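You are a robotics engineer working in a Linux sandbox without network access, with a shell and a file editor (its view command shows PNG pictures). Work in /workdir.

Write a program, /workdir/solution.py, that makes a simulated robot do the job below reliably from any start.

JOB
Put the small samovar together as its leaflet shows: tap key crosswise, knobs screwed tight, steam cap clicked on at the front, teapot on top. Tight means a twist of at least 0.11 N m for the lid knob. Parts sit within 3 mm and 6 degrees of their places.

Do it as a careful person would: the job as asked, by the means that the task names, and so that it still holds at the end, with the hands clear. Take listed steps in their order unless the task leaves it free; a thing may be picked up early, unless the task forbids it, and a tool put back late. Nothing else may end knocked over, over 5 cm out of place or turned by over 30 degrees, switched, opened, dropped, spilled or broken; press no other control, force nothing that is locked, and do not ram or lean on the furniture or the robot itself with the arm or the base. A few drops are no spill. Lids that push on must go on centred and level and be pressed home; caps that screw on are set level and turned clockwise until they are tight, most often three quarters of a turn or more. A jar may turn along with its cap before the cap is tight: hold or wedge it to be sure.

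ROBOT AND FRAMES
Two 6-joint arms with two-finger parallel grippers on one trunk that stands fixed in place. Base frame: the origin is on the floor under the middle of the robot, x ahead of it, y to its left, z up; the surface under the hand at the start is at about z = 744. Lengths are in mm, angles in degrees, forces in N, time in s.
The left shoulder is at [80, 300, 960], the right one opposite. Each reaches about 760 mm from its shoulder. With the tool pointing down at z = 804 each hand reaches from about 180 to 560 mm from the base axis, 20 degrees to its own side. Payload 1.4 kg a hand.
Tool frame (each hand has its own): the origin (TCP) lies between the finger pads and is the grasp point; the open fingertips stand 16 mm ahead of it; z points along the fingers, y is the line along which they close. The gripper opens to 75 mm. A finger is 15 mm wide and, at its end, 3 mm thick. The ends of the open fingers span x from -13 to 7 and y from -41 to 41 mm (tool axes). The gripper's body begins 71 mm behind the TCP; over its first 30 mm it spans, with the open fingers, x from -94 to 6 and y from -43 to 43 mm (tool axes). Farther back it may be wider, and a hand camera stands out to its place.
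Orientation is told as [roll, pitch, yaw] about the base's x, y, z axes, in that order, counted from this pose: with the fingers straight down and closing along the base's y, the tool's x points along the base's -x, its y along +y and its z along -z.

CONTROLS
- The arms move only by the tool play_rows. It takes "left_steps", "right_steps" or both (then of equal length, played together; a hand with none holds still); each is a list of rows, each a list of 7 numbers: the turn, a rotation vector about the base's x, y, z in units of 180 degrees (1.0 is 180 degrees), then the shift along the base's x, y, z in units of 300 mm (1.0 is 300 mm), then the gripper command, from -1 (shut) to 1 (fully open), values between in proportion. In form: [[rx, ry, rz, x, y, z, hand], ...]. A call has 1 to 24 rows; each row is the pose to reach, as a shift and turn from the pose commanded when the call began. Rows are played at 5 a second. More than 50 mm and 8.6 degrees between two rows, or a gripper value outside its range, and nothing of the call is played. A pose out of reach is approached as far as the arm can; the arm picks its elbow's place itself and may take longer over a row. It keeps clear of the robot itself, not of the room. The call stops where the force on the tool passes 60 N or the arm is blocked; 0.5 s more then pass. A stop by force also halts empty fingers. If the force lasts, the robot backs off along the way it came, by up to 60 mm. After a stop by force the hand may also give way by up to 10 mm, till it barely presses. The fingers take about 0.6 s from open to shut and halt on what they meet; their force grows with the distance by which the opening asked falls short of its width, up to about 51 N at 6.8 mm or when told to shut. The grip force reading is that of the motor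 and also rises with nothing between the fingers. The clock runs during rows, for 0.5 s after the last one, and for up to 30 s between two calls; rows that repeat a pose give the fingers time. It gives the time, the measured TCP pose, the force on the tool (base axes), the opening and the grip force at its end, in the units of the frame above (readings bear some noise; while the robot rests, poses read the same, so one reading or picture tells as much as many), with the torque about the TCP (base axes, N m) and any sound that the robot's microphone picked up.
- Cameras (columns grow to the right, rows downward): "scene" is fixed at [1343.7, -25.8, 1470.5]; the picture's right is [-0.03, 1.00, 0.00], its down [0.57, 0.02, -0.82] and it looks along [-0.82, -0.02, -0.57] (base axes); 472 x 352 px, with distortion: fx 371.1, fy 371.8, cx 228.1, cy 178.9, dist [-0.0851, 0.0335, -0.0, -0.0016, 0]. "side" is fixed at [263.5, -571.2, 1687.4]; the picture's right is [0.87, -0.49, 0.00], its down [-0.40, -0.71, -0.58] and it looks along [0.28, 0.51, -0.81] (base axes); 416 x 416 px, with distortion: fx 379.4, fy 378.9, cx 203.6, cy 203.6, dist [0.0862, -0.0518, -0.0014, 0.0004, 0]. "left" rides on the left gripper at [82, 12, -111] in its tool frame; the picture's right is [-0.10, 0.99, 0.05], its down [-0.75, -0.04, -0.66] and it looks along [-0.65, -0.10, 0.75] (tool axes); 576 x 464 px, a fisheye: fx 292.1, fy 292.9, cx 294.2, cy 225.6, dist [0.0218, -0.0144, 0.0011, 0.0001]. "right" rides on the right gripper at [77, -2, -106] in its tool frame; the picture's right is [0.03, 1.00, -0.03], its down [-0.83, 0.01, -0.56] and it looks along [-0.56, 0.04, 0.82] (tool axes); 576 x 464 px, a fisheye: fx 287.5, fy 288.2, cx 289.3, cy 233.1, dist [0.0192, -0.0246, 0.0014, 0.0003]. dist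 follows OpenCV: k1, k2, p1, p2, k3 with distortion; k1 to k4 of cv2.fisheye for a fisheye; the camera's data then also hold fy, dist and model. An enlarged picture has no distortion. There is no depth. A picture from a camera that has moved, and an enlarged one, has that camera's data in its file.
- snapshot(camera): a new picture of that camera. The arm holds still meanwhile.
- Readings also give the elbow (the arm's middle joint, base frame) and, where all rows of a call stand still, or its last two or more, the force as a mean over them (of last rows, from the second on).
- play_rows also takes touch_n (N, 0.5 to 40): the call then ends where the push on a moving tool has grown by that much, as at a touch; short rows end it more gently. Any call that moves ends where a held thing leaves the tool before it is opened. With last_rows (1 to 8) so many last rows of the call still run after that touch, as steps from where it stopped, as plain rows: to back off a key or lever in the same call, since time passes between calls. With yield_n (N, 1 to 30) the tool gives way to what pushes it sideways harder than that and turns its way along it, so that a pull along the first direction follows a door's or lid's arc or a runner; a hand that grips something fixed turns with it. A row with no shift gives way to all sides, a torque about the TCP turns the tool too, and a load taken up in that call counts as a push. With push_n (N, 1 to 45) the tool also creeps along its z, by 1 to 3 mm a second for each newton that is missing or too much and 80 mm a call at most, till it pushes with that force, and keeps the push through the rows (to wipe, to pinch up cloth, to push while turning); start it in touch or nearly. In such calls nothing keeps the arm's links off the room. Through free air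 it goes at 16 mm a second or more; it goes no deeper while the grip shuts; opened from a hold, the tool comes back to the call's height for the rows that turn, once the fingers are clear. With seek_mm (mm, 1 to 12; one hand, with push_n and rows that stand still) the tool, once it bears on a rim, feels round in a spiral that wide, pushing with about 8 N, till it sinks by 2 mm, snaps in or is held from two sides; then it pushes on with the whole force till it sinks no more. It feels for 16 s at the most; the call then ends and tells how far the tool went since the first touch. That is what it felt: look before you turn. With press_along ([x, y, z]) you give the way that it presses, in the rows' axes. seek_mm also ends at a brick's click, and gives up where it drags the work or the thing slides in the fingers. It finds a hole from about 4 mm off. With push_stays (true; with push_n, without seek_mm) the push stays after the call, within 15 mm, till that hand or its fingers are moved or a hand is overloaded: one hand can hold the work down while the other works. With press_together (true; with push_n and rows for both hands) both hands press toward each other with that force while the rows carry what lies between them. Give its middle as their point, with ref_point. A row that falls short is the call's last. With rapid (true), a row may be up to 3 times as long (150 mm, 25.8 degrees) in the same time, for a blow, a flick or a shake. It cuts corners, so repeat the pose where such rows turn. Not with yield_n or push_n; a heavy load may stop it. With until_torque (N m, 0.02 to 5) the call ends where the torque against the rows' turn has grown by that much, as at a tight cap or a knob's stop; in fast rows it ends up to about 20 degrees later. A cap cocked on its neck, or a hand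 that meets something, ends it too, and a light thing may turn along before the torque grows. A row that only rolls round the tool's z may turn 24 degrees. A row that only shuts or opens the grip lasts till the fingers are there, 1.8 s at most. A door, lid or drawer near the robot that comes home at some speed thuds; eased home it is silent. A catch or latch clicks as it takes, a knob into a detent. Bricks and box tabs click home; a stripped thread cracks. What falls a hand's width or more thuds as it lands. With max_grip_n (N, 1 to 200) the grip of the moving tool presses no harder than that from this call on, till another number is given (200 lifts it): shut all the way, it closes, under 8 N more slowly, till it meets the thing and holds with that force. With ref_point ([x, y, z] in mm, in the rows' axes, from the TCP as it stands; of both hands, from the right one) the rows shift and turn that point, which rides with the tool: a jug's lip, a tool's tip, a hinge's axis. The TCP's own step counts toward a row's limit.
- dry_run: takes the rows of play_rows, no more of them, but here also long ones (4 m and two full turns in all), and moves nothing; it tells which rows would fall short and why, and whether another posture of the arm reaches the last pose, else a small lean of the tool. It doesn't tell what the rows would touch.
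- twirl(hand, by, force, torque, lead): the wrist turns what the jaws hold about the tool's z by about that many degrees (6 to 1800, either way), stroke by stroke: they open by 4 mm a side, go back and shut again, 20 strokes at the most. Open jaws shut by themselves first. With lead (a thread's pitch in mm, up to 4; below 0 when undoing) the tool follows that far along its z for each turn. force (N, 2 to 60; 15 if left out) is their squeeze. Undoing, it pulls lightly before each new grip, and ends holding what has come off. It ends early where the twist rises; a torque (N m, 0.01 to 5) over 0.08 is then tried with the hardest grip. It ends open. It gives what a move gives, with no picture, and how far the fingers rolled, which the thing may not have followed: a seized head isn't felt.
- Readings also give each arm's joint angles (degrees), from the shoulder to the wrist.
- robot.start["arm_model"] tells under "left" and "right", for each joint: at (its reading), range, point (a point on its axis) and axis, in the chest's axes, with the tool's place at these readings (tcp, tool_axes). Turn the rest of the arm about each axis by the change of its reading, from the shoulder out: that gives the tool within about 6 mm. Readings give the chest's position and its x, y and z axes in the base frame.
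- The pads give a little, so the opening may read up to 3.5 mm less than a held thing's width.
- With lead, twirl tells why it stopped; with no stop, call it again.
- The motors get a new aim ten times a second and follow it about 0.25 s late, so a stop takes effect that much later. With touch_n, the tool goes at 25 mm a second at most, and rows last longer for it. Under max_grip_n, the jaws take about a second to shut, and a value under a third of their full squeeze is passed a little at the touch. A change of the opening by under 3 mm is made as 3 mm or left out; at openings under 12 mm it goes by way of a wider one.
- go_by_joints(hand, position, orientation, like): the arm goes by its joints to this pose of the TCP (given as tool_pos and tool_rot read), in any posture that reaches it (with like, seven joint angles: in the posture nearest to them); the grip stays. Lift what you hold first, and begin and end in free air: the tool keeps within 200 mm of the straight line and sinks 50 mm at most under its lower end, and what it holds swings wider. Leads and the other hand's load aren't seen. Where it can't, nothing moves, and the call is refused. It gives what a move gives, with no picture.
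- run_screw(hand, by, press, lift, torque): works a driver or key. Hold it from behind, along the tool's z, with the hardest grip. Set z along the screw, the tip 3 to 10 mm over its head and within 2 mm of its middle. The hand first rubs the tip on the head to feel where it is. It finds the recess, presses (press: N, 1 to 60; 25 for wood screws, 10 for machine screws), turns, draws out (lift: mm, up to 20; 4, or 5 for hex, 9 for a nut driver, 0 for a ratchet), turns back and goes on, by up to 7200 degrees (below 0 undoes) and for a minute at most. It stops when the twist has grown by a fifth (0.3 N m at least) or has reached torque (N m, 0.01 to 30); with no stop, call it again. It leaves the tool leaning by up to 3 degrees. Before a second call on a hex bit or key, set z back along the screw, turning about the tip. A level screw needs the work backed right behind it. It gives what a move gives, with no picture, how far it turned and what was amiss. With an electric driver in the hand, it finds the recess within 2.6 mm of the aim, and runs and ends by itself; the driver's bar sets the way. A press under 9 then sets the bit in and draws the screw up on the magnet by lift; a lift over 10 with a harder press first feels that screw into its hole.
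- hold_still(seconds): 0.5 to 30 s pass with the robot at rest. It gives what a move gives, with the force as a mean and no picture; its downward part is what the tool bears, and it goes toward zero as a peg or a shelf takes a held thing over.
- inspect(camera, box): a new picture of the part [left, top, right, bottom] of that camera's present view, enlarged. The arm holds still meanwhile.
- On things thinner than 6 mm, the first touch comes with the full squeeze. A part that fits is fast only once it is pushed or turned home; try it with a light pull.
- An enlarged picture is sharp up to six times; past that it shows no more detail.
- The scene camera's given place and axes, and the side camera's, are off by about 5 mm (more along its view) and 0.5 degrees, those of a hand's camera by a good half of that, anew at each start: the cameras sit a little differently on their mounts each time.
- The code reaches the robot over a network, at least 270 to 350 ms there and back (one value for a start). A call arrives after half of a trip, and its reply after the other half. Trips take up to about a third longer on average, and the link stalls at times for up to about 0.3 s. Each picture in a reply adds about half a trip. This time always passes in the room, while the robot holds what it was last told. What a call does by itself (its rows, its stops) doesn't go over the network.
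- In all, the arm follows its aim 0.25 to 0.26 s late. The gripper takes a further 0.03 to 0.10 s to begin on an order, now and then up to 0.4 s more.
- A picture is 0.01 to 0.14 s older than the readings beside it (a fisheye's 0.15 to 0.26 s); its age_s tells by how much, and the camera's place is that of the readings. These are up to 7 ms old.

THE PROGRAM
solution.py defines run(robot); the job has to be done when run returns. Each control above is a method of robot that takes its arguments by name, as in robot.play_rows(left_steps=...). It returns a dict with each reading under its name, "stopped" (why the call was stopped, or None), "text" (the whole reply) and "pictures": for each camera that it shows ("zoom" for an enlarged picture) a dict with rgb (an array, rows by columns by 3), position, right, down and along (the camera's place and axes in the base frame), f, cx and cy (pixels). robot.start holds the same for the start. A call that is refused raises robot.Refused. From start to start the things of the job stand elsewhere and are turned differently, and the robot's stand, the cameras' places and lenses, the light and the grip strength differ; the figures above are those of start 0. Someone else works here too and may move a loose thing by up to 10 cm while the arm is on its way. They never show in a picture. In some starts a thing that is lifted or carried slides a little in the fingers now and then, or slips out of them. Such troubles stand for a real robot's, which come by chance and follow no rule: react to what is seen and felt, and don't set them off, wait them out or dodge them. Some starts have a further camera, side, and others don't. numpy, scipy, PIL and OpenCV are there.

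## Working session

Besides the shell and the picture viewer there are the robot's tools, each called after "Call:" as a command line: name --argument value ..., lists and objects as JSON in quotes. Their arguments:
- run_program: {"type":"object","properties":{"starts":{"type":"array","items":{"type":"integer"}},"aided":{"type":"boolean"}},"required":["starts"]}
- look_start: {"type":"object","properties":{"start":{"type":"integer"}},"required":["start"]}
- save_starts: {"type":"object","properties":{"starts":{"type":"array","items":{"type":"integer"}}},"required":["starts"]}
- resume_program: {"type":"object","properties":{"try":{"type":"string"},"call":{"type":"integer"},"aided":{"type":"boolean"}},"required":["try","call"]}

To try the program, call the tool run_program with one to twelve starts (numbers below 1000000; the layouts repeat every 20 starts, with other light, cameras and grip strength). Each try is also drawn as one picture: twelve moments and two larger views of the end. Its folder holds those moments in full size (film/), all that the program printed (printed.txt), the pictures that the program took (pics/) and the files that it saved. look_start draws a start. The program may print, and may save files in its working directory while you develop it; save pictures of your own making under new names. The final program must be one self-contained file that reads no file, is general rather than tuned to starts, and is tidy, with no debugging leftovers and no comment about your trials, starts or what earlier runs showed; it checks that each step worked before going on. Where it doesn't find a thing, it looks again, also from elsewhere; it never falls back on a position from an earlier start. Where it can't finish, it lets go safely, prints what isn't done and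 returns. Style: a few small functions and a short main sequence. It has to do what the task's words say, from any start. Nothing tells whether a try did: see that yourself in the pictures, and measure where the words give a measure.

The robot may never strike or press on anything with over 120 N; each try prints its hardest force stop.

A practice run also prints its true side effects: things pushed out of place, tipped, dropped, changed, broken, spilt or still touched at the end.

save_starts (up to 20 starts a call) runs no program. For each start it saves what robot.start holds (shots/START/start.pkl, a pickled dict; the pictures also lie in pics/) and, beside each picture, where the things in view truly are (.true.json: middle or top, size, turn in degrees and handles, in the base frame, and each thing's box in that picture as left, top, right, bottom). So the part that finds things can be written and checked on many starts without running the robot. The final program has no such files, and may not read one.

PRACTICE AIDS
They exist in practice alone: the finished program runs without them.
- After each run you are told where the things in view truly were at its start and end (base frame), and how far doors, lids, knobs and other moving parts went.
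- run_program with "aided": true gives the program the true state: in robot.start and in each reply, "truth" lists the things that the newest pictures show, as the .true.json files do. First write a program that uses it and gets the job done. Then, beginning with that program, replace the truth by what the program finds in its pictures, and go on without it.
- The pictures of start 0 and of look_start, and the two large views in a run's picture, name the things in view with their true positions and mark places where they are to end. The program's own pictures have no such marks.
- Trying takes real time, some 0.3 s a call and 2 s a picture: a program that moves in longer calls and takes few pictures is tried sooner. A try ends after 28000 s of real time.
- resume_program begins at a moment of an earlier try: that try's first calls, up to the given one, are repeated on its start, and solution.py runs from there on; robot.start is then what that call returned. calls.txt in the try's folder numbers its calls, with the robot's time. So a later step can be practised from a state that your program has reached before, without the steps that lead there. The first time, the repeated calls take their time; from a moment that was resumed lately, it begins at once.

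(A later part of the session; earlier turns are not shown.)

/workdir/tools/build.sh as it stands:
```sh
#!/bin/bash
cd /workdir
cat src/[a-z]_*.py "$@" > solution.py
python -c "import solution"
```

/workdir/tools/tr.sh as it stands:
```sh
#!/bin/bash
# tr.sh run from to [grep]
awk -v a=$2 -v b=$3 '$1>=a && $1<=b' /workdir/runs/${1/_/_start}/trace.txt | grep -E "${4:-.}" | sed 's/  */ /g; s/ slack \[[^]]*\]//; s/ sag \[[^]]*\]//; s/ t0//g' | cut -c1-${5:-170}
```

Call:
run_program --starts '[112,113,114,115,116,117,118,119,120,121,122,123]' --aided true

```text
start 112: the program ran to its end; ended at 2073 s after 792 calls; force stops 0; side effects: none; picture: runs/054_start112/film.png
truly, at the start (base frame, mm): small samovar middle [466.0, -224.0, 839.0], turned -90.0 degrees; tap key middle [402.0, -57.0, 778.0], turned 59.0 degrees; small samovar lid middle [615.0, -53.0, 765.0], turned -166.0 degrees; samovar crown middle [558.0, -496.0, 768.0], turned 74.0 degrees; spotted teapot middle [419.0, -495.0, 779.0], turned -122.0 degrees; spotted teapot lid middle [487.0, -427.0, 764.0], turned 154.0 degrees; lid knob middle [428.0, 78.0, 760.0], turned 80.0 degrees; lid knob middle [454.0, 11.0, 766.0], turned -121.0 degrees; steam cap middle [387.0, -374.0, 758.0], turned 58.0 degrees; teapot board middle [435.0, -479.0, 746.0], turned -129.0 degrees; orange t-shirt middle [404.0, -753.0, 772.0], its own corners (two of the hem, then the upper outer ends) [[392.0, -832.0, 741.0], [399.0, -760.0, 741.0], [511.0, -727.0, 741.0], [317.0, -790.0, 741.0]], the middle of its top edge [444.0, -677.0, 745.0], 21% lying open
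truly, at the end (base frame, mm): small samovar middle [466.0, -225.0, 839.0], turned -87.0 degrees; tap key middle [396.0, -229.0, 835.0], turned 93.0 degrees; small samovar lid middle [497.0, -224.0, 901.0], turned -87.0 degrees; samovar crown middle [498.0, -224.0, 936.0], turned 122.0 degrees; spotted teapot middle [496.0, -225.0, 978.0], turned -87.0 degrees; spotted teapot lid middle [495.0, -225.0, 1016.0], turned -177.0 degrees; lid knob middle [495.0, -171.0, 917.0], turned 136.0 degrees; lid knob middle [500.0, -277.0, 917.0], turned -127.0 degrees; steam cap middle [449.0, -226.0, 909.0], turned 72.0 degrees; orange t-shirt middle [404.0, -753.0, 772.0], its own corners (two of the hem, then the upper outer ends) [[392.0, -832.0, 741.0], [399.0, -760.0, 741.0], [511.0, -727.0, 741.0], [317.0, -790.0, 741.0]], the middle of its top edge [444.0, -677.0, 745.0], 21% lying open; teapot board middle [435.0, -479.0, 746.0], turned -129.0 degrees
The samovar is put together.

start 113: the program ran to its end; ended at 1787 s after 675 calls; force stops 0; side effects: none; picture: runs/054_start113/film.png
truly, at the start (base frame, mm): small samovar middle [402.0, 95.0, 843.0], turned -97.0 degrees; tap key middle [300.0, 275.0, 781.0], turned 84.0 degrees; small samovar lid middle [496.0, 378.0, 768.0], turned 166.0 degrees; samovar crown middle [496.0, -115.0, 771.0], turned 99.0 degrees; spotted teapot middle [427.0, -165.0, 782.0], turned 143.0 degrees; spotted teapot lid middle [525.0, -187.0, 767.0], turned -113.0 degrees; lid knob middle [288.0, 442.0, 764.0], turned -171.0 degrees; lid knob middle [294.0, 359.0, 764.0], turned -154.0 degrees; steam cap middle [343.0, -96.0, 762.0], turned 175.0 degrees; teapot board middle [436.0, -153.0,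 749.0], turned -82.0 degrees; orange t-shirt middle [522.0, -428.0, 775.0], its own corners (two of the hem, then the upper outer ends) [[535.0, -506.0, 745.0], [519.0, -435.0, 745.0], [615.0, -368.0, 744.0], [452.0, -491.0, 744.0]], the middle of its top edge [536.0, -342.0, 748.0], 21% lying open; samovar lid board middle [374.0, 373.0, 758.0], turned -79.0 degrees; samovar leaflet middle [755.0, -75.0, 876.0], turned -78.0 degrees
truly, at the end (base frame, mm): small samovar middle [405.0, 99.0, 843.0], turned -98.0 degrees; tap key middle [336.0, 109.0, 838.0], turned 81.0 degrees; small samovar lid middle [438.0, 94.0, 904.0], turned -99.0 degrees; samovar crown middle [437.0, 93.0, 939.0], turned 88.0 degrees; spotted teapot middle [438.0, 93.0, 981.0], turned -99.0 degrees; spotted teapot lid middle [439.0, 94.0, 1019.0], turned -78.0 degrees; lid knob middle [430.0, 41.0, 920.0], turned 146.0 degrees; lid knob middle [447.0, 146.0, 920.0], turned 168.0 degrees; steam cap middle [391.0, 101.0, 912.0], turned -148.0 degrees; samovar lid board middle [374.0, 373.0, 758.0], turned -79.0 degrees
The samovar is put together.

start 114: the program ran to its end; ended at 1826 s after 691 calls; force stops 0; side effects: none; picture: runs/054_start114/film.png
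truly, at the start (base frame, mm): small samovar middle [388.0, -85.0, 835.0], turned -98.0 degrees; tap key middle [296.0, 127.0, 774.0], turned 140.0 degrees; small samovar lid middle [453.0, 208.0, 761.0], turned -144.0 degrees; samovar crown middle [494.0, -296.0, 764.0], turned 6.0 degrees; spotted teapot middle [377.0, -338.0, 775.0], turned 174.0 degrees; spotted teapot lid middle [490.0, -439.0, 760.0], turned -6.0 degrees; lid knob middle [287.0, 247.0, 762.0], turned -36.0 degrees; lid knob middle [295.0, 173.0, 762.0], turned -72.0 degrees; steam cap middle [279.0, -309.0, 754.0], turned 153.0 degrees; samovar lid board middle [376.0, 189.0, 751.0], turned -85.0 degrees; teapot board middle [373.0, -370.0, 742.0], turned -85.0 degrees
truly, at the end (base frame, mm): small samovar middle [398.0, -86.0, 835.0], turned -104.0 degrees; tap key middle [331.0, -70.0, 830.0], turned 74.0 degrees; small samovar lid middle [431.0, -94.0, 897.0], turned -102.0 degrees; samovar crown middle [431.0, -95.0, 932.0], turned 38.0 degrees; spotted teapot middle [431.0, -96.0, 974.0], turned -103.0 degrees; spotted teapot lid middle [431.0, -95.0, 1012.0], turned 44.0 degrees; lid knob middle [442.0, -42.0, 912.0], turned -69.0 degrees; lid knob middle [419.0, -146.0, 912.0], turned -105.0 degrees; steam cap middle [384.0, -84.0, 904.0], turned -122.0 degrees; orange t-shirt middle [440.0, -640.0, 767.0], its own corners (two of the hem, then the upper outer ends) [[443.0, -720.0, 737.0], [436.0, -647.0, 737.0], [539.0, -593.0, 737.0], [362.0, -694.0, 737.0]], the middle of its top edge [463.0, -557.0, 741.0], 21% lying open; teapot board middle [373.0, -370.0, 742.0], turned -85.0 degrees
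The samovar is put together.

start 115: the program ran to its end; ended at 2022 s after 719 calls; force stops 0; side effects: none; picture: runs/054_start115/film.png
truly, at the start (base frame, mm): small samovar middle [435.0, 30.0, 848.0], turned -85.0 degrees; tap key middle [275.0, 298.0, 786.0], turned -109.0 degrees; small samovar lid middle [456.0, 344.0, 773.0], turned 109.0 degrees; samovar crown middle [498.0, -205.0, 776.0], turned -52.0 degrees; spotted teapot middle [387.0, -202.0, 787.0], turned -25.0 degrees; spotted teapot lid middle [304.0, -236.0, 772.0], turned 170.0 degrees; lid knob middle [274.0, 416.0, 775.0], turned -151.0 degrees; lid knob middle [283.0, 361.0, 775.0], turned -25.0 degrees; steam cap middle [303.0, -167.0, 767.0], turned 26.0 degrees; samovar lid board middle [380.0, 330.0, 763.0], turned -92.0 degrees; teapot board middle [412.0, -201.0, 754.0], turned -92.0 degrees; orange t-shirt middle [485.0, -494.0, 780.0], its own corners (two of the hem, then the upper outer ends) [[495.0, -572.0, 750.0], [482.0, -501.0, 750.0], [581.0, -438.0, 749.0], [412.0, -553.0, 749.0]], the middle of its top edge [503.0, -409.0, 753.0], 21% lying open; samovar leaflet middle [730.0, -116.0, 881.0], turned -74.0 degrees
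truly, at the end (base frame, mm): small samovar middle [435.0, 30.0, 848.0], turned -86.0 degrees; tap key middle [366.0, 25.0, 843.0], turned -85.0 degrees; small samovar lid middle [467.0, 33.0, 909.0], turned -86.0 degrees; samovar crown middle [468.0, 33.0, 944.0], turned -35.0 degrees; spotted teapot middle [468.0, 32.0, 986.0], turned -86.0 degrees; spotted teapot lid middle [467.0, 32.0, 1024.0], turned -156.0 degrees; lid knob middle [470.0, -20.0, 925.0], turned 102.0 degrees; lid knob middle [463.0, 86.0, 925.0], turned -116.0 degrees; steam cap middle [419.0, 30.0, 917.0], turned 60.0 degrees; orange t-shirt middle [485.0, -494.0, 780.0], its own corners (two of the hem, then the upper outer ends) [[495.0, -572.0, 750.0], [482.0, -501.0, 750.0], [581.0, -438.0, 749.0], [412.0, -553.0, 749.0]], the middle of its top edge [503.0, -409.0, 753.0], 21% lying open; samovar lid board middle [380.0, 330.0, 763.0], turned -92.0 degrees
The samovar is put together.

start 116: the program ran to its end; ended at 2047 s after 775 calls; force stops 0; side effects: none; picture: runs/054_start116/film.png
truly, at the start (base frame, mm): small samovar middle [432.0, -53.0, 847.0], turned -128.0 degrees; tap key middle [467.0, 172.0, 785.0], turned -166.0 degrees; small samovar lid middle [594.0, 187.0, 772.0], turned 47.0 degrees; samovar crown middle [507.0, -262.0, 775.0], turned -54.0 degrees; spotted teapot middle [367.0, -323.0, 786.0], turned 53.0 degrees; spotted teapot lid middle [288.0, -355.0, 771.0], turned 72.0 degrees; lid knob middle [468.0, 291.0, 774.0], turned 176.0 degrees; lid knob middle [450.0, 227.0, 774.0], turned 172.0 degrees; steam cap middle [326.0, -252.0, 766.0], turned -21.0 degrees; teapot board middle [408.0, -313.0, 753.0], turned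 -100.0 degrees; samovar lid board middle [534.0, 209.0, 762.0], turned -106.0 degrees; samovar leaflet middle [698.0, -352.0, 880.0], turned -109.0 degrees; orange t-shirt middle [387.0, -591.0, 779.0], its own corners (two of the hem, then the upper outer ends) [[371.0, -669.0, 749.0], [381.0, -597.0, 749.0], [494.0, -568.0, 748.0], [299.0, -625.0, 748.0]], the middle of its top edge [430.0, -516.0, 752.0], 21% lying open
truly, at the end (base frame, mm): small samovar middle [430.0, -49.0, 847.0], turned -127.0 degrees; tap key middle [375.0, -8.0, 842.0], turned -127.0 degrees; small samovar lid middle [456.0, -69.0, 908.0], turned -126.0 degrees; samovar crown middle [457.0, -70.0, 943.0], turned -28.0 degrees; spotted teapot middle [458.0, -69.0, 985.0], turned -126.0 degrees; spotted teapot lid middle [458.0, -69.0, 1023.0], turned 162.0 degrees; lid knob middle [425.0, -111.0, 924.0], turned 141.0 degrees; lid knob middle [488.0, -26.0, 924.0], turned 114.0 degrees; steam cap middle [418.0, -40.0, 916.0], turned -2.0 degrees; orange t-shirt middle [387.0, -591.0, 779.0], its own corners (two of the hem, then the upper outer ends) [[371.0, -669.0, 749.0], [381.0, -597.0, 749.0], [494.0, -568.0, 748.0], [299.0, -625.0, 748.0]], the middle of its top edge [430.0, -516.0, 752.0], 21% lying open
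The samovar is put together.

start 117: the program ran to its end; ended at 1811 s after 694 calls; force stops 0; side effects: none; picture: runs/054_start117/film.png
truly, at the start (base frame, mm): small samovar middle [418.0, -42.0, 846.0], turned -63.0 degrees; tap key middle [301.0, 107.0, 784.0], turned 135.0 degrees; small samovar lid middle [431.0, 268.0, 771.0], turned 40.0 degrees; samovar crown middle [495.0, -245.0, 774.0], turned -82.0 degrees; spotted teapot middle [362.0, -300.0, 785.0], turned 48.0 degrees; spotted teapot lid middle [279.0, -314.0, 770.0], turned 65.0 degrees; lid knob middle [259.0, 257.0, 773.0], turned 78.0 degrees; lid knob middle [282.0, 183.0, 773.0], turned 63.0 degrees; steam cap middle [310.0, -226.0, 765.0], turned -171.0 degrees; teapot board middle [395.0, -269.0, 752.0], turned -83.0 degrees; samovar lid board middle [362.0, 222.0, 761.0], turned -68.0 degrees; orange t-shirt middle [495.0, -543.0, 778.0], its own corners (two of the hem, then the upper outer ends) [[512.0, -621.0, 748.0], [493.0, -551.0, 748.0], [586.0, -480.0, 747.0], [427.0, -609.0, 747.0]], the middle of its top edge [505.0, -457.0, 751.0], 21% lying open; samovar leaflet middle [731.0, -183.0, 879.0], turned -77.0 degrees
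truly, at the end (base frame, mm): small samovar middle [418.0, -40.0, 846.0], turned -63.0 degrees; tap key middle [356.0, -71.0, 841.0], turned 117.0 degrees; small samovar lid middle [446.0, -26.0, 907.0], turned -66.0 degrees; samovar crown middle [445.0, -26.0, 942.0], turned -58.0 degrees; spotted teapot middle [447.0, -27.0, 984.0], turned -66.0 degrees; spotted teapot lid middle [447.0, -27.0, 1022.0], turned 93.0 degrees; lid knob middle [468.0, -74.0, 923.0], turned 34.0 degrees; lid knob middle [424.0, 23.0, 923.0], turned 32.0 degrees; steam cap middle [402.0, -45.0, 915.0], turned 168.0 degrees; orange t-shirt middle [495.0, -543.0, 778.0], its own corners (two of the hem, then the upper outer ends) [[512.0, -621.0, 748.0], [493.0, -551.0, 748.0], [586.0, -480.0, 747.0], [427.0, -609.0, 747.0]], the middle of its top edge [505.0, -457.0, 751.0], 21% lying open
crown: it has slipped out of the fingers
The samovar is put together.

start 118: the program ran to its end; ended at 1785 s after 682 calls; force stops 0; side effects: none; picture: runs/054_start118/film.png
truly, at the start (base frame, mm): small samovar middle [393.0, -68.0, 846.0], turned -113.0 degrees; tap key middle [275.0, 116.0, 785.0], turned -54.0 degrees; small samovar lid middle [454.0, 223.0, 771.0], turned -164.0 degrees; samovar crown middle [418.0, -240.0, 774.0], turned 73.0 degrees; spotted teapot middle [327.0, -355.0, 785.0], turned 147.0 degrees; spotted teapot lid middle [447.0, -334.0, 770.0], turned -23.0 degrees; lid knob middle [253.0, 252.0, 773.0], turned 174.0 degrees; lid knob middle [273.0, 183.0, 773.0], turned 134.0 degrees; steam cap middle [268.0, -228.0, 765.0], turned 54.0 degrees; teapot board middle [358.0, -314.0, 752.0], turned -88.0 degrees; samovar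 lid board middle [353.0, 181.0, 761.0], turned -83.0 degrees; samovar leaflet middle [685.0, -302.0, 879.0], turned -81.0 degrees; orange t-shirt middle [411.0, -601.0, 778.0], its own corners (two of the hem, then the upper outer ends) [[414.0, -680.0, 748.0], [407.0, -607.0, 748.0], [511.0, -554.0, 747.0], [333.0, -653.0, 747.0]], the middle of its top edge [436.0, -518.0, 751.0], 21% lying open
truly, at the end (base frame, mm): small samovar middle [393.0, -68.0, 846.0], turned -113.0 degrees; tap key middle [329.0, -41.0, 841.0], turned -113.0 degrees; small samovar lid middle [422.0, -80.0, 907.0], turned -111.0 degrees; samovar crown middle [422.0, -81.0, 942.0], turned 39.0 degrees; spotted teapot middle [421.0, -80.0, 984.0], turned -110.0 degrees; spotted teapot lid middle [422.0, -80.0, 1022.0], turned 15.0 degrees; lid knob middle [403.0, -129.0, 923.0], turned 133.0 degrees; lid knob middle [441.0, -31.0, 923.0], turned 91.0 degrees; steam cap middle [377.0, -63.0, 915.0], turned 13.0 degrees; orange t-shirt middle [411.0, -601.0, 778.0], its own corners (two of the hem, then the upper outer ends) [[414.0, -680.0, 748.0], [407.0, -607.0, 748.0], [511.0, -554.0, 747.0], [333.0, -653.0, 747.0]], the middle of its top edge [436.0, -518.0, 751.0], 21% lying open
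The samovar is put together.

start 119: the program ran to its end; ended at 2463 s after 897 calls; force stops 0; side effects: none; picture: runs/054_start119/film.png
truly, at the start (base frame, mm): small samovar middle [531.0, -157.0, 844.0], turned -77.0 degrees; tap key middle [373.0, 69.0, 782.0], turned 83.0 degrees; small samovar lid middle [603.0, 79.0, 769.0], turned 56.0 degrees; samovar crown middle [585.0, -377.0, 772.0], turned 77.0 degrees; spotted teapot middle [463.0, -389.0, 783.0], turned 139.0 degrees; spotted teapot lid middle [573.0, -453.0, 768.0], turned -179.0 degrees; lid knob middle [426.0, 223.0, 765.0], turned 72.0 degrees; lid knob middle [434.0, 147.0, 771.0], turned -50.0 degrees; steam cap middle [402.0, -281.0, 763.0], turned -100.0 degrees; samovar lid board middle [513.0, 119.0, 759.0], turned -107.0 degrees; teapot board middle [477.0, -386.0, 750.0], turned -104.0 degrees; orange t-shirt middle [507.0, -679.0, 776.0], its own corners (two of the hem, then the upper outer ends) [[504.0, -758.0, 746.0], [503.0, -686.0, 746.0], [610.0, -640.0, 745.0], [425.0, -725.0, 745.0]], the middle of its top edge [538.0, -598.0, 749.0], 21% lying open
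truly, at the end (base frame, mm): small samovar middle [533.0, -152.0, 844.0], turned -74.0 degrees; tap key middle [466.0, -172.0, 839.0], turned 107.0 degrees; small samovar lid middle [564.0, -144.0, 905.0], turned -75.0 degrees; samovar crown middle [565.0, -144.0, 940.0], turned 114.0 degrees; spotted teapot middle [564.0, -145.0, 982.0], turned -75.0 degrees; spotted teapot lid middle [564.0, -145.0, 1020.0], turned -142.0 degrees; lid knob middle [578.0, -196.0, 921.0], turned -95.0 degrees; lid knob middle [550.0, -93.0, 921.0], turned -65.0 degrees; steam cap middle [517.0, -157.0, 913.0], turned -99.0 degrees; orange t-shirt middle [507.0, -679.0, 776.0], its own corners (two of the hem, then the upper outer ends) [[504.0, -758.0, 746.0], [503.0, -686.0, 746.0], [610.0, -640.0, 745.0], [425.0, -725.0, 745.0]], the middle of its top edge [538.0, -598.0, 749.0], 21% lying open
The samovar is put together.

start 120: the program ran to its end; ended at 2184 s after 819 calls; force stops 0; side effects: none; picture: runs/054_start120/film.png
truly, at the start (base frame, mm): small samovar middle [527.0, -11.0, 843.0], turned -101.0 degrees; tap key middle [468.0, 226.0, 781.0], turned -64.0 degrees; small samovar lid middle [633.0, 226.0, 769.0], turned 46.0 degrees; samovar crown middle [596.0, -220.0, 772.0], turned 166.0 degrees; spotted teapot middle [445.0, -308.0, 783.0], turned 128.0 degrees; spotted teapot lid middle [536.0, -271.0, 768.0], turned 12.0 degrees; lid knob middle [537.0, 381.0, 764.0], turned 166.0 degrees; lid knob middle [503.0, 326.0, 764.0], turned 84.0 degrees; steam cap middle [367.0, -210.0, 762.0], turned 10.0 degrees; teapot board middle [466.0, -268.0, 750.0], turned -94.0 degrees; samovar lid board middle [570.0, 275.0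, 759.0], turned -109.0 degrees; orange t-shirt middle [518.0, -563.0, 775.0], its own corners (two of the hem, then the upper outer ends) [[512.0, -642.0, 745.0], [514.0, -569.0, 745.0], [623.0, -529.0, 745.0], [434.0, -606.0, 745.0]], the middle of its top edge [553.0, -483.0, 749.0], 21% lying open
truly, at the end (base frame, mm): small samovar middle [524.0, -3.0, 843.0], turned -99.0 degrees; tap key middle [456.0, 9.0, 838.0], turned -98.0 degrees; small samovar lid middle [556.0, -9.0, 905.0], turned -99.0 degrees; samovar crown middle [556.0, -8.0, 940.0], turned -162.0 degrees; spotted teapot middle [556.0, -11.0, 982.0], turned -99.0 degrees; spotted teapot lid middle [556.0, -10.0, 1020.0], turned 40.0 degrees; lid knob middle [548.0, -61.0, 920.0], turned 163.0 degrees; lid knob middle [565.0, 44.0, 920.0], turned -141.0 degrees; steam cap middle [509.0, -1.0, 912.0], turned 25.0 degrees; orange t-shirt middle [518.0, -563.0, 775.0], its own corners (two of the hem, then the upper outer ends) [[512.0, -642.0, 745.0], [514.0, -569.0, 745.0], [623.0, -529.0, 745.0], [434.0, -606.0, 745.0]], the middle of its top edge [553.0, -483.0, 749.0], 21% lying open
lid knob 2: the fingers have met something
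The samovar is put together.

start 121: the program ran to its end; ended at 2312 s after 858 calls; force stops 0; side effects: none; picture: runs/054_start121/film.png
truly, at the start (base frame, mm): small samovar middle [479.0, 29.0, 839.0], turned 84.0 degrees; tap key middle [393.0, 159.0, 756.0], turned 11.0 degrees; small samovar lid middle [517.0, 345.0, 764.0], turned 98.0 degrees; samovar crown middle [589.0, -146.0, 767.0], turned -173.0 degrees; spotted teapot middle [533.0, -260.0, 778.0], turned -140.0 degrees; spotted teapot lid middle [429.0, -231.0, 763.0], turned 178.0 degrees; lid knob middle [295.0, 300.0, 759.0], turned 116.0 degrees; lid knob middle [315.0, 277.0, 759.0], turned 37.0 degrees; steam cap middle [443.0, -164.0, 757.0], turned -134.0 degrees; teapot board middle [539.0, -211.0, 745.0], turned -80.0 degrees; samovar lid board middle [405.0, 286.0, 754.0], turned -69.0 degrees; orange t-shirt middle [674.0, -487.0, 771.0], its own corners (two of the hem, then the upper outer ends) [[698.0, -563.0, 740.0], [672.0, -495.0, 740.0], [758.0, -415.0, 740.0], [613.0, -559.0, 740.0]], the middle of its top edge [675.0, -401.0, 744.0], 21% lying open
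truly, at the end (base frame, mm): small samovar middle [483.0, 34.0, 839.0], turned 89.0 degrees; tap key middle [553.0, 33.0, 834.0], turned -92.0 degrees; small samovar lid middle [450.0, 34.0, 900.0], turned 89.0 degrees; samovar crown middle [450.0, 34.0, 935.0], turned -154.0 degrees; spotted teapot middle [449.0, 36.0, 977.0], turned 88.0 degrees; spotted teapot lid middle [449.0, 36.0, 1015.0], turned -148.0 degrees; lid knob middle [449.0, -19.0, 916.0], turned 19.0 degrees; lid knob middle [450.0, 87.0, 916.0], turned 159.0 degrees; steam cap middle [498.0, 33.0, 908.0], turned 171.0 degrees
tap key: the fingers have missed the tap key
The samovar is put together.

start 122: the program ran to its end; ended at 2119 s after 786 calls; force stops 0; side effects: none; picture: runs/054_start122/film.png
truly, at the start (base frame, mm): small samovar middle [538.0, -183.0, 837.0], turned -94.0 degrees; tap key middle [432.0, 33.0, 776.0], turned -173.0 degrees; small samovar lid middle [601.0, 60.0, 762.0], turned 92.0 degrees; samovar crown middle [558.0, -480.0, 765.0], turned 6.0 degrees; spotted teapot middle [431.0, -441.0, 776.0], turned -127.0 degrees; spotted teapot lid middle [508.0, -549.0, 761.0], turned -64.0 degrees; lid knob middle [431.0, 145.0, 764.0], turned -124.0 degrees; lid knob middle [403.0, 108.0, 764.0], turned 156.0 degrees; steam cap middle [433.0, -336.0, 756.0], turned -106.0 degrees; teapot board middle [473.0, -452.0, 743.0], turned -129.0 degrees; samovar lid board middle [524.0, 75.0, 752.0], turned -99.0 degrees
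truly, at the end (base frame, mm): small samovar middle [536.0, -184.0, 837.0], turned -92.0 degrees; tap key middle [467.0, -182.0, 832.0], turned 88.0 degrees; small samovar lid middle [568.0, -185.0, 899.0], turned -92.0 degrees; samovar crown middle [568.0, -186.0, 934.0], turned 65.0 degrees; spotted teapot middle [567.0, -186.0, 975.0], turned -92.0 degrees; spotted teapot lid middle [567.0, -185.0, 1013.0], turned -22.0 degrees; lid knob middle [570.0, -132.0, 914.0], turned -133.0 degrees; lid knob middle [566.0, -238.0, 914.0], turned 129.0 degrees; steam cap middle [520.0, -183.0, 906.0], turned -90.0 degrees; orange t-shirt middle [470.0, -739.0, 769.0], its own corners (two of the hem, then the upper outer ends) [[464.0, -818.0, 739.0], [465.0, -746.0, 739.0], [574.0, -703.0, 739.0], [387.0, -783.0, 739.0]], the middle of its top edge [504.0, -659.0, 742.0], 21% lying open; teapot board middle [473.0, -452.0, 743.0], turned -129.0 degrees
The samovar is put together.

start 123: the program ran to its end; ended at 2026 s after 751 calls; force stops 0; side effects: none; picture: runs/054_start123/film.png
truly, at the start (base frame, mm): small samovar middle [460.0, 107.0, 837.0], turned -90.0 degrees; tap key middle [342.0, 247.0, 775.0], turned 42.0 degrees; small samovar lid middle [443.0, 376.0, 762.0], turned 47.0 degrees; samovar crown middle [597.0, -61.0, 765.0], turned -136.0 degrees; spotted teapot middle [470.0, -164.0, 776.0], turned -134.0 degrees; spotted teapot lid middle [567.0, -158.0, 761.0], turned -170.0 degrees; lid knob middle [254.0, 389.0, 758.0], turned -162.0 degrees; lid knob middle [323.0, 341.0, 764.0], turned -162.0 degrees; steam cap middle [387.0, -127.0, 756.0], turned -36.0 degrees; teapot board middle [490.0, -147.0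, 743.0], turned -79.0 degrees; orange t-shirt middle [613.0, -417.0, 769.0], its own corners (two of the hem, then the upper outer ends) [[632.0, -494.0, 739.0], [610.0, -424.0, 739.0], [701.0, -351.0, 739.0], [547.0, -485.0, 739.0]], the middle of its top edge [620.0, -330.0, 742.0], 21% lying open; samovar lid board middle [395.0, 349.0, 752.0], turned -81.0 degrees
truly, at the end (base frame, mm): small samovar middle [465.0, 108.0, 837.0], turned -88.0 degrees; tap key middle [395.0, 106.0, 832.0], turned 91.0 degrees; small samovar lid middle [496.0, 109.0, 899.0], turned -86.0 degrees; samovar crown middle [497.0, 108.0, 934.0], turned -98.0 degrees; spotted teapot middle [496.0, 109.0, 975.0], turned -86.0 degrees; spotted teapot lid middle [495.0, 110.0, 1013.0], turned -151.0 degrees; lid knob middle [500.0, 57.0, 914.0], turned 164.0 degrees; lid knob middle [493.0, 162.0, 914.0], turned 157.0 degrees; steam cap middle [448.0, 106.0, 906.0], turned -13.0 degrees
The samovar is put together.
```

```bash
cd /workdir && ls runs/054_start117 | head -30 | tr '\n' ' '; echo; for s in 117 120 121; do echo == $s; n=$(grep -m1 'PRINT' runs/054_start$s/trace.txt | awk '{print $1}'); tools/tr.sh 054_$s $((n-14)) $((n+3)) '.' 190; done
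```

```text
calls.txt cp_017.pkl cp_053.pkl cp_055.pkl cp_095.pkl cp_097.pkl cp_134.pkl cp_221.pkl cp_231.pkl cp_252.pkl cp_258.pkl cp_291.pkl cp_374.pkl cp_385.pkl cp_410.pkl cp_437.pkl cp_466.pkl cp_475.pkl cp_504.pkl cp_535.pkl cp_567.pkl cp_569.pkl cp_622.pkl cp_647.pkl cp_680.pkl cp_691.pkl film film.png fits log.pks 
== 117
505 play l 20 [-150.3 508.1 125.0 3.9 62.7 116.1] g64 -> open 64.0 F [-4.4 -7.4 -5.7] Mz -0.06
506 play r 11 [3.4 -209.4 -158.0 5.6 -3.2 -62.3] g63 -> open 62.8 F [-6.3 0.4 0.8] Mz 0.02
507 play r 1 [0.0 0.0 0.0 0.0 0.0 0.0] g75 -> open 74.5 F [-0.2 0.2 0.8] Mz 0.01
508 see r crown 0.72/524 off [5.8 6.0 4.3] err[-2.5 5.5 3.6] yaw0 tilt0/0
509 play r 3 [27.9 -1.9 -29.6 -0.8 -0.1 0.1] g75 -> open 74.5 F [-1.8 0.3 0.5] Mz -0.03
510 settle r x1 left [0.9 -0.8 0.5 0.1 0.1 0.1] 
511 see r crown 0.72/513 off [6.2 4.4 4.1] err[-2.5 5.5 3.6] yaw0 tilt0/0
512 play r 15 [1.3 1.5 -0.8 -0.1 -0.0 0.1] g75 -> open 74.5 F [-1.8 0.7 0.8] Mz -0.05
517 settle r x5 left [-0.6 -0.1 -0.7 0.1 0.1 0.1] 
518 play r 1 [0.0 0.0 0.0 0.0 0.0 0.0] {'max_grip_n': 30.0} g0 -> open 71.4 F [-0.9 0.9 -1.0] Mz -0.01
519 TROUBLE it has slipped out of the fingers stopped in row 6 (right hand): the held thing left the tool; the commanded pose is now the measured one
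519 PRINT crown: it has slipped out of the fingers
520 play l 15 [1.6 -2.8 0.1 0.0 -0.1 -0.6] g64 -> open 64.0 F [-0.1 -0.8 -0.3] Mz -0.03
520 withdrawn left
521 play r 2 [0.7 0.3 0.6 -0.1 0.0 0.1] g0 -> open 0.0 F [-0.6 0.4 -0.5] Mz 0.02
522 play r 1 [0.0 0.0 0.0 0.0 0.0 0.0] g75 -> open 74.9 F [-1.3 -0.6 -0.8] Mz -0.01
== 120
350 play l 2 [1.3 0.5 4.7 0.1 -0.3 -0.3] g0 -> open 34.6 F [0.9 -0.6 0.6] Mz 0.02
351 play l 1 [0.0 0.0 0.0 0.0 0.0 0.0] g50 -> open 50.6 F [2.2 -0.9 -1.5] Mz 0.01
352 play l 5 [4.7 1.9 18.7 -0.2 -1.1 -0.1] g50 -> open 50.6 F [-6.1 -0.3 -0.4] Mz 0.06
353 play l 24 [-12.2 -1.9 51.2 0.3 1.1 0.2] g50 -> open 50.6 F [-6.5 0.1 -0.6] Mz 0.03
353 plan lid knob 2 left lean 55 w 22.6 cost 4.5 
354 play l 15 [11.0 -35.8 4.5 44.8 39.7 -78.7] g50 -> open 50.6 F [4.9 -2.9 -0.9] Mz 0.05
355 play l 1 [0.0 0.0 0.0 0.0 0.0 0.0] g37 -> open 36.5 F [3.2 -1.8 -0.5] Mz 0.01
356 see l lid knob 2 0.63/524 off [19.9 10.3 -13.2] err[16.8 -4.4 -9.9] yaw0 tilt92/90
357 play l 2 [-0.1 6.1 -38.7 1.4 0.0 -0.7] g37 -> open 36.5 F [0.9 -0.8 1.9] Mz 0.06
358 settle l x1 left [0.9 0.4 -0.3 -0.2 -0.3 0.1] 
359 see l lid knob 2 0.68/546 off [20.5 10.1 -12.1] err[16.8 -4.4 -9.9] yaw0 tilt92/90
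360 play l 15 [-0.4 0.8 -2.9 0.1 -0.0 0.2] g37 -> open 36.5 F [-1.5 0.7 0.6] Mz -0.03
364 settle l x4 left [-1.0 0.0 -7.8 -1.1 -0.1 0.4] False
364 PRINT lid knob 2: the fingers have met something
365 play l 5 [4.1 -6.9 14.8 -0.6 -0.5 -0.2] g37 -> open 36.5 F [-9.0 5.0 1.8] Mz -0.02
366 play l 24 [-6.5 -11.8 53.4 0.7 0.6 -0.2] g37 -> open 36.5 F [0.6 -0.6 0.1] Mz 0.00
367 play l 22 [-289.3 324.2 198.8 -28.6 -74.5 124.2] g37 -> open 36.5 F [-1.3 -2.7 -2.0] Mz 0.01
== 121
 43 play l 5 [6.9 -7.0 17.5 -0.7 -0.5 0.0] g26 -> open 25.9 F [-3.1 2.1 -0.4] Mz 0.01
 44 play l 24 [-8.8 -8.9 52.0 0.7 0.7 -0.1] g26 -> open 25.9 F [-1.3 1.0 -0.6] Mz 0.03
 44 plan tap key left lean 75 w 33.0 cost 23.0 
 45 play l 9 [25.1 69.6 -8.2 -52.7 16.3 7.4] g26 -> open 25.9 F [-3.3 -1.2 0.0] Mz 0.06
 46 play l 1 [0.0 0.0 0.0 0.0 0.0 0.0] g47 -> open 46.8 F [-2.1 0.1 0.4] Mz 0.05
 47 see l tap key 0.45/538 off [17.3 14.3 -4.8] err[4.7 14.0 -7.9] yaw-1 tilt100/101
 47 plan tap key left lean 75 w 11.8 cost 27.4 stopover
 48 play l 2 [-14.3 -27.2 1.0 2.6 4.9 0.4] g47 -> open 46.8 F [2.9 0.9 -1.3] Mz -0.05
 49 play l 1 [0.0 0.0 0.0 0.0 0.0 0.0] g26 -> open 25.9 F [-0.6 0.0 -0.7] Mz -0.02
 50 see l tap key 0.43/536 off [16.9 15.9 -5.3] err[4.7 14.0 -7.9] yaw-1 tilt100/101
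 51 play l 3 [-3.9 -5.8 -42.7 -1.1 -0.5 -0.2] g26 -> open 25.9 F [-6.8 -0.7 1.7] Mz 0.02
 52 settle l x1 left [-1.2 0.2 -1.3 -0.1 0.0 0.1] 
 53 see l tap key 0.41/494 off [16.4 15.5 -6.0] err[4.7 14.0 -7.9] yaw-1 tilt101/101
 54 play l 15 [0.2 0.2 -1.2 -0.3 -0.0 0.1] g26 -> open 25.9 F [1.1 0.1 0.8] Mz 0.01
 56 settle l x2 left [0.4 -0.3 -0.1 -0.1 0.1 -0.1] 
 57 play l 1 [0.0 0.0 0.0 0.0 0.0 0.0] {'max_grip_n': 30.0} g0 -> open 18.0 F [-0.8 -0.6 0.6] Mz -0.02
 57 PRINT tap key: the fingers have missed the tap key
 58 play l 2 [-0.4 0.4 0.2 0.1 -0.1 0.1] g0 -> open 18.0 F [0.0 -0.4 -0.2] Mz -0.01
 59 play l 1 [0.0 0.0 0.0 0.0 0.0 0.0] g26 -> open 25.9 F [0.4 -0.3 0.0] Mz 0.01
 60 play l 5 [9.7 6.0 16.2 -0.3 -1.3 0.1] g26 -> open 25.9 F [2.1 0.9 -0.8] Mz -0.04
```

```bash
cd /workdir && for s in $(seq 112 123); do echo -n "$s: "; grep TIGHT runs/054_start$s/trace.txt | awk '{printf "%s ", $NF}'; for n in $(grep TIGHT runs/054_start$s/trace.txt | awk '{print $1}'); do echo -n ' | '; tools/tr.sh 054_$s $((n-12)) $n ' push ' 300 | sed -E 's/.*Mz ([-0-9.]+) .*/\1/' | tr '\n' ' '; done; echo -n " straight: "; grep STRAIGHTENED runs/054_start$s/trace.txt | sed -E 's/.*STRAIGHTENED //' | tr '\n' ','; echo; done
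```

```text
112: 1094 1106  | 0.08 -0.02 0.01 0.04 0.11 0.13 0.18 0.33  | -0.02 -0.02 0.04 0.04 0.09 0.09 0.15 0.25 0.3  straight: lid -4.7,lid 35.0,lid 12.3,teapot 35.0,teapot 24.6,teapot 0.3,tap key -5.1,
113: 1092 1118  | 0.04 0.05 -0.02 0.16 0.18 0.12 0.22 0.24 0.27  | 0.0 -0.01 0.09 0.05 0.11 0.06 0.1 0.25 0.28  straight: lid -7.6,lid 33.8,tap key -4.4,
114: 1074 1094  | 0.08 0.08 0.08 0.38  | 0.03 0.02 0.05 0.04 0.1 0.05 0.19 0.31  straight: lid -10.4,lid 10.6,
115: 1086 1094  | 0.09 0.13 0.09 0.17 0.09 0.23 0.23 0.21  | 0.02 -0.01 0.05 0.08 0.06 0.16 0.19 0.32  straight: lid 21.2,teapot 30.0,
116: 1088 1100  | 0.07 -0.04 0.02 0.04 0.25 0.21 0.14 0.2 0.32  | 0.05 0.01 0.05 0.09 0.06 0.04 0.14 0.3 0.39  straight: lid 32.3,teapot -0.0,teapot -0.1,
117: 1094 1096  | 0.01 0.0 0.1 0.07 0.12 0.13 0.24 0.33  | 0.05 0.03 0.05 0.06 0.15 0.14 0.2 0.2 0.35  straight: lid 28.1,teapot 29.6,
118: 1082 1106  | 0.06 0.08 0.04 0.06 0.22 0.3  | -0.01 -0.03 -0.01 0.02 0.04 0.01 0.07 0.22 0.34  straight: lid 29.1,teapot 0.1,
119: 1106 1112  | 0.0 0.05 0.06 0.12 0.18 0.21 0.13 0.25 0.31  | 0.07 0.06 0.1 0.1 0.19 0.19 0.17 0.16 0.3  straight: lid -2.6,lid 35.0,teapot 35.0,teapot 25.6,teapot 0.5,teapot -0.1,teapot 0.3,teapot 0.6,
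120: 1098 1114  | 0.02 0.02 0.07 0.1 0.19 0.13 0.2 0.27 0.23  | -0.01 0.0 0.02 0.09 0.08 0.11 0.18 0.24 0.29  straight: lid 34.3,teapot 30.4,
121: 1096 1084  | -0.03 0.02 0.05 0.04 0.08 0.09 0.18 0.29 0.28  | -0.05 0.06 0.12 0.17 0.14 0.3 0.31  straight: lid 24.1,teapot -35.0,teapot -35.0,teapot -21.9,teapot 0.9,
122: 1094 1096  | 0.02 -0.01 -0.02 0.03 0.06 0.02 0.22 0.38  | -0.05 0.01 0.05 0.05 0.06 0.07 0.17 0.24 0.35  straight: lid 20.8,teapot 30.0,teapot 0.4,
123: 1096 1106  | 0.01 0.04 0.05 0.04 0.03 0.08 0.21 0.24 0.23  | 0.06 -0.05 0.01 0.03 0.04 0.08 0.09 0.24 0.33  straight: lid 32.7,teapot 29.6,teapot 0.7,
```

```bash
cd /workdir && tools/build.sh && cat dev/t_hold.py; sed -n 1,30p dev/t_plan.py; cat src/b_models.py | sed -n 1,66p; for s in 117 122; do for n in $(grep TIGHT runs/054_start$s/trace.txt | awk '{print $1}'); do echo; tools/tr.sh 054_$s $((n-110)) $n ' push ' 300 | awk '{for(i=1;i<=NF;i++) if($i=="Mz") m=$(i+1); k=0; for(i=1;i<=NF;i++) if($i ~ /^y-?[0-9]+$/) y[++k]=substr($i,2); printf "%s:%d(%s) ", $1, y[2]-y[3], m}'; done; done
```

```text
from t_plan import *
def put(a,T,o): a.read=T; a.opening=o
for i in range(int(sys.argv[1]),20,2):
    b=bench_from_truth(i); t0=time.time(); o=''
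    for th in b.parts[:5]:
        th.pose=th.goal; th.seated=True; th.turned=1060
        if not th.fastens: continue
        for a in b.arms: put(a,S.parking(a),37); a.claim=[]
        planner=S.plan_press if th is b.cap else S.plan_strokes
        h=S.plan_hold(b,b.body,lambda:planner(b,th)); T=b.body.pose@h.grasp
        put(h.arm,T,h.width); h.arm.claim=[T,S.vantage(T,h.width)]; m=planner(b,th)
        o+=f" | H{h.arm.hand[0]}{h.lean}w{h.width:.0f}{'+-'[int(h.grasp[0,3]<0)]}/{h.cost-m.cost:.0f} {m.lean}s{getattr(m,'sweep',0)}/{m.cost:.0f} L{S.plan_turn(b,b.lid,5).cost:.0f}"
    print(i,b.body.pose[:2,3].round(),o,'%.0fs'%(time.time()-t0),flush=True)
import os; os.environ['OPENBLAS_NUM_THREADS']='1'
import sys; sys.path.insert(0,'/workdir/dev'); sys.path.insert(0,'/workdir')
import solution as S, numpy as np, time, glob, pickle
from truth import truth
from t_find import Fake, TN
S.Arm.find_fingers=lambda s:None
def bench_from_truth(i,seed=0):
    b=S.Bench(Fake(i)); rng=np.random.default_rng(seed+i); T={}
    for j in range(i%20,60,20):
        for k,v in truth(j).items():
            if len(v)>len(T.get(k,[])): T[k]=v
    T.update({k:v for k,v in truth(i).items() if len(v)>=len(T[k])})
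    b.level=T['small samovar'][0]['foot_top_z'][0]
    for th in [b.body,*b.boards,*b.parts]:
        if TN.get(th.name,th.name) not in T: continue
        L=T[TN.get(th.name,th.name)]; t=L[-1 if th is b.knobs[1] else 0]; c=np.array(t['centre'],float)
        if t['tilt']<5:
            R=S.rot(t['yaw']*S.UP); p=c-R@(th.shape.centre*[1,1,0]); p[2]=b.level+(t['foot_top_z'][0]-b.level>5)*9
        else:
            R=S.rot(rng.uniform(0,360)*S.UP)@S.rot([t['tilt'],0,0]); p=c-R@th.shape.centre
            p[2]+=b.floor(c)-(th.shape.corners@R[2]+p[2]).min()
        th.pose=S.pose(R,p)
    return b
if __name__=='__main__':
  for i in range(int(sys.argv[1]),20,2):
    b=bench_from_truth(i); t0=time.time(); o=''
    for th in b.parts:
        if th.pose is None: continue
        o+=th.name[-5:].strip()+':'
        for k in range(3):


# ---------------------------------------------------------------- models
# Each stands on z = 0 with its axis upright. The tap and the vent are at -y, the teapot's handle is at +x.

def band(z):
    return [(70.3, z - 2.4, 0), (71.3, z - 1.6, 1), (71.3, z, 1), (70.3, z + 0.8, 1)]


def dot(turn):
    way = rot(turn * UP)[:, 0]
    return Lathe([(0, -1), (5.7, 0, 1), (0, 0.3)], 38.6 * way + 29.9 * UP, way, 16)


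BODY = Shape(
    Lathe([(0, 17.5), (45.2, 17.5, 0), (45.2, 17.7), (30.9, 25.4, 0), (26.9, 30.4, 1), (26.9, 43, 1), (45.1, 50.7, 0),
           (61.7, 65.4, 0), (69.7, 85.9, 0), *band(108), *band(137.5), (68.4, 146.8, 1), (70.3, 151.9), (63.4, 151.9),
           (63.4, 99, 0), (50, 84, 0), (0, 84)], sides=64),
    Lathe([(0, 79), (19.15, 79, 0), (19.15, 195.9, 0), (17.2, 199), (15.9, 199, 1), (0, 199)]),
    marks=[box((-54, 54), (-54, 54), (11.7, 18.5)),
           Lathe([(0, 56.1), (8.7, 56.1), (8.7, 61.5, 0), (11.4, 61.5), (11.4, 85.6), (6.9, 85.6), (6.3, 84.4), (6.3, 62, 0),
                  (0, 62)], (0, -102, 0)),
           rod((0, -58, 72.8), (0, -88, 72.8), 5.8, ends=0), rod((0, -87, 72.8), (0, -94, 72.8), 6.75),
           rod((0, -110, 72.8), (0, -117.7, 72.8), 5.15),
           *tube([(0, -117.7, 72.8, 4.5), (0, -123.7, 71.2, 4.5), (0, -128.1, 66.8, 4.5), (0, -129.7, 60.8, 4.5)]),
           Lathe([(0, 49.3), (4.5, 49.3), (4.5, 60.8, 0), (0, 60.8)], (0, -129.7, 0), sides=24),
           *[rod((x, -24.9, 136), (x, 24.9, 136), 7.1) for x in (-98.2, 98.2)]])
KEY = Shape(
    Lathe([(0, 0), (4.2, 0), (5.9, 3.2, 0), (5.9, 19.9), (9.4, 19.9), (9.4, 23.1), (3.65, 23.1), (3.65, 27.9, 0), (0, 27.9)]),
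    Hull([(side * x, y, z) for x, z in [(0, 23.9), (14.8, 37.4), (16.3, 41.7), (13.2, 52.4), (0, 57.6)]
          for side in (-1, 1) for y in (-3, 3)]))
LID = Shape(
    Lathe([(20, 10.9, 0), (62, 5, 0), (62, 0, 0), (65, 0), (65, 6, 0), (70.3, 6), (70.3, 8.95), (61, 10.9, 0), (48, 13.5, 0),
           (33.5, 14.05, 1), (32.3, 13.95, 1), (24.4, 13.9, 0), (24.4, 30.85), (21.45, 30.85), (20, 29.45)], sides=64),
    marks=[*[Lathe([(0, 11), (2.8, 11, 0), (2.8, 21.6, 0), (2, 22.95), (0, 22.95)], (x, 0, 0), sides=20) for x in (-52.75, 52.75)],
           Lathe([(0, 12), (5.35, 12, 0), (5.35, 19.95, 0), (4.45, 20.85, 1), (2.9, 20.85, 1), (0, 20.85)], (0, -47.8, 0), sides=24)])
KNOB = Shape(Lathe([(0, 11), (3.3, 11, 0), (3.3, 1), (4.3, 0), (8.5, 0), (8.5, 12, 1), (11.5, 17, 0), (11.5, 31), (7, 35.1),
                    (3.9, 35.1, 0), (3.9, 35.9), (0, 35.9)]))
CAP = Shape(Lathe([(0, 0), (9.45, 0), (9.45, 14), (3.1, 18.95, 0), (0, 18.95)]))
CROWN = Shape(Lathe([(21.4, 0), (24.7, 0), (24.7, 16), (36.1, 28.8), (36.1, 37.95), (32.5, 37.95), (30.45, 35.85), (30.45, 31, 0),
                     (26.5, 31), (21.55, 17), (21.4, 15.85, 1)], sides=48))
POT = Shape(
    Lathe([(0, 0), (28.1, 0), (28.1, 8, 1), (27.5, 8.1, 0), (32.9, 12.6, 0), (36.8, 17.9, 0), (39, 23.6, 0),
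           (39.3, 29.5, 0), (37.9, 35.3, 0), (34.6, 40.8, 0), (29.8, 45.6, 0), (23.5, 49.6, 1), (23.5, 59.6, 1),
           (22.6, 60.9, 0), (22, 60.9, 1), (19.35, 60.1, 1), (19.35, 48, None), (0, 48)], sides=48),
    marks=[*map(dot, range(0, 360, 36)),
           *tube([(x, 0, z, 3.7) for x, z in [(29, 46), (48.5, 50.2), (57.8, 44.9), (58.4, 29.8), (47.9, 20.8), (33.7, 17.8)]]),
           *tube([(-34.5, 0, 22.2, 6.05), (-51.1, 0, 30.1, 4.9), (-54.8, 0, 42.3, 4.3), (-58.3, 0, 54.9, 3.5)])])
POT_LID = Shape(Lathe([(0, 0), (19.2, 0), (19.2, 7.2), (23.5, 7.2), (23.5, 9.2), (14, 13.6, 0), (5.6, 15.85, 1), (7.4, 23.8, 1),
                       (7.4, 27.2), (3.95, 30.3), (0, 30.3)]))
BOARD = Shape(box((-105, 105), (-135, 135), (0, 9)), *[box((99 * side, 105 * side), (-135, 135), (8, 12)) for side in (-1, 1)])
RING = Shape(Lathe([(6.3, 8, 0), (16.4, 8, 0), (16.4, 30), (7.5, 30), (6.3, 28.8)], (51, -89, 0), sides=32))
RING_BOARD = Shape(*BOARD.solids, *RING.solids)


@lru_cache(None)
def fingers(opening):
    """The two fingers in the tool's frame."""
    cuts = [(15.5, 4.2, -7.4, 2.9, 0), (-14, 6.6, -31.65, 6.35, 0.5), (-28, 6.8, -47, 12, 3), (-52, 7, -88, 21.6, 8)]
    pieces = [Hull([(x, side * (opening / 2 + y), z) for z, front, back, thick, inset in pair
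                    for x, y in ((front, 0), (front, thick), (back, thick), (back, inset))])
              for side in (-1, 1) for pair in zip(cuts, cuts[1:])]
    shape = Shape(*pieces, bulk=[box((-94, 7), (-opening / 2 - 21, opening / 2 + 21), (-66, -53))])
    e = shape.edges
    shape.edges = e[((abs(e[:, 2] - e[:, 5]) > 1) | (e[:, 2] > 15.4)) & ((e[:, 6:9] * e[:, 9:12]).sum(1) < 0.95)]
    return shape

150:1(-0.05) 158:2(-0.01) 166:-2(0.01) 175:-1(0.03) 183:1(0.01) 192:-1(-0.02) 200:-1(0.03) 209:-2(-0.01) 217:-2(0.02) 241:-1(0.01) 242:-1(0.0) 243:-4(0.1) 244:-5(0.07) 245:-6(0.12) 246:-7(0.13) 247:-10(0.24) 248:-12(0.33) 
302:-18(0.0) 310:-19(0.0) 318:-19(-0.03) 326:-17(0.06) 334:-20(0.0) 342:-20(0.04) 351:-21(0.03) 362:-20(0.05) 370:-21(0.02) 398:-23(0.05) 399:-23(0.03) 400:-24(0.05) 401:-24(0.06) 402:-25(0.15) 403:-25(0.14) 404:-26(0.2) 405:-27(0.2) 406:-29(0.35) 
208:2(0.04) 217:0(0.05) 226:0(-0.01) 234:-1(0.09) 242:-2(0.0) 251:-3(0.02) 259:-3(0.0) 267:-3(-0.03) 275:-5(0.0) 306:-4(0.02) 307:-5(-0.01) 308:-6(-0.02) 309:-7(0.03) 310:-7(0.06) 311:-7(0.02) 312:-10(0.22) 313:-12(0.38) 
403:-14(-0.01) 412:-16(-0.03) 420:-16(-0.02) 431:-14(-0.04) 440:-14(0.01) 450:-15(-0.02) 458:-15(0.06) 466:-14(0.01) 492:-14(-0.05) 493:-14(0.01) 494:-15(0.05) 495:-15(0.05) 496:-15(0.06) 497:-15(0.07) 498:-18(0.17) 499:-19(0.24) 500:-21(0.35) 
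```

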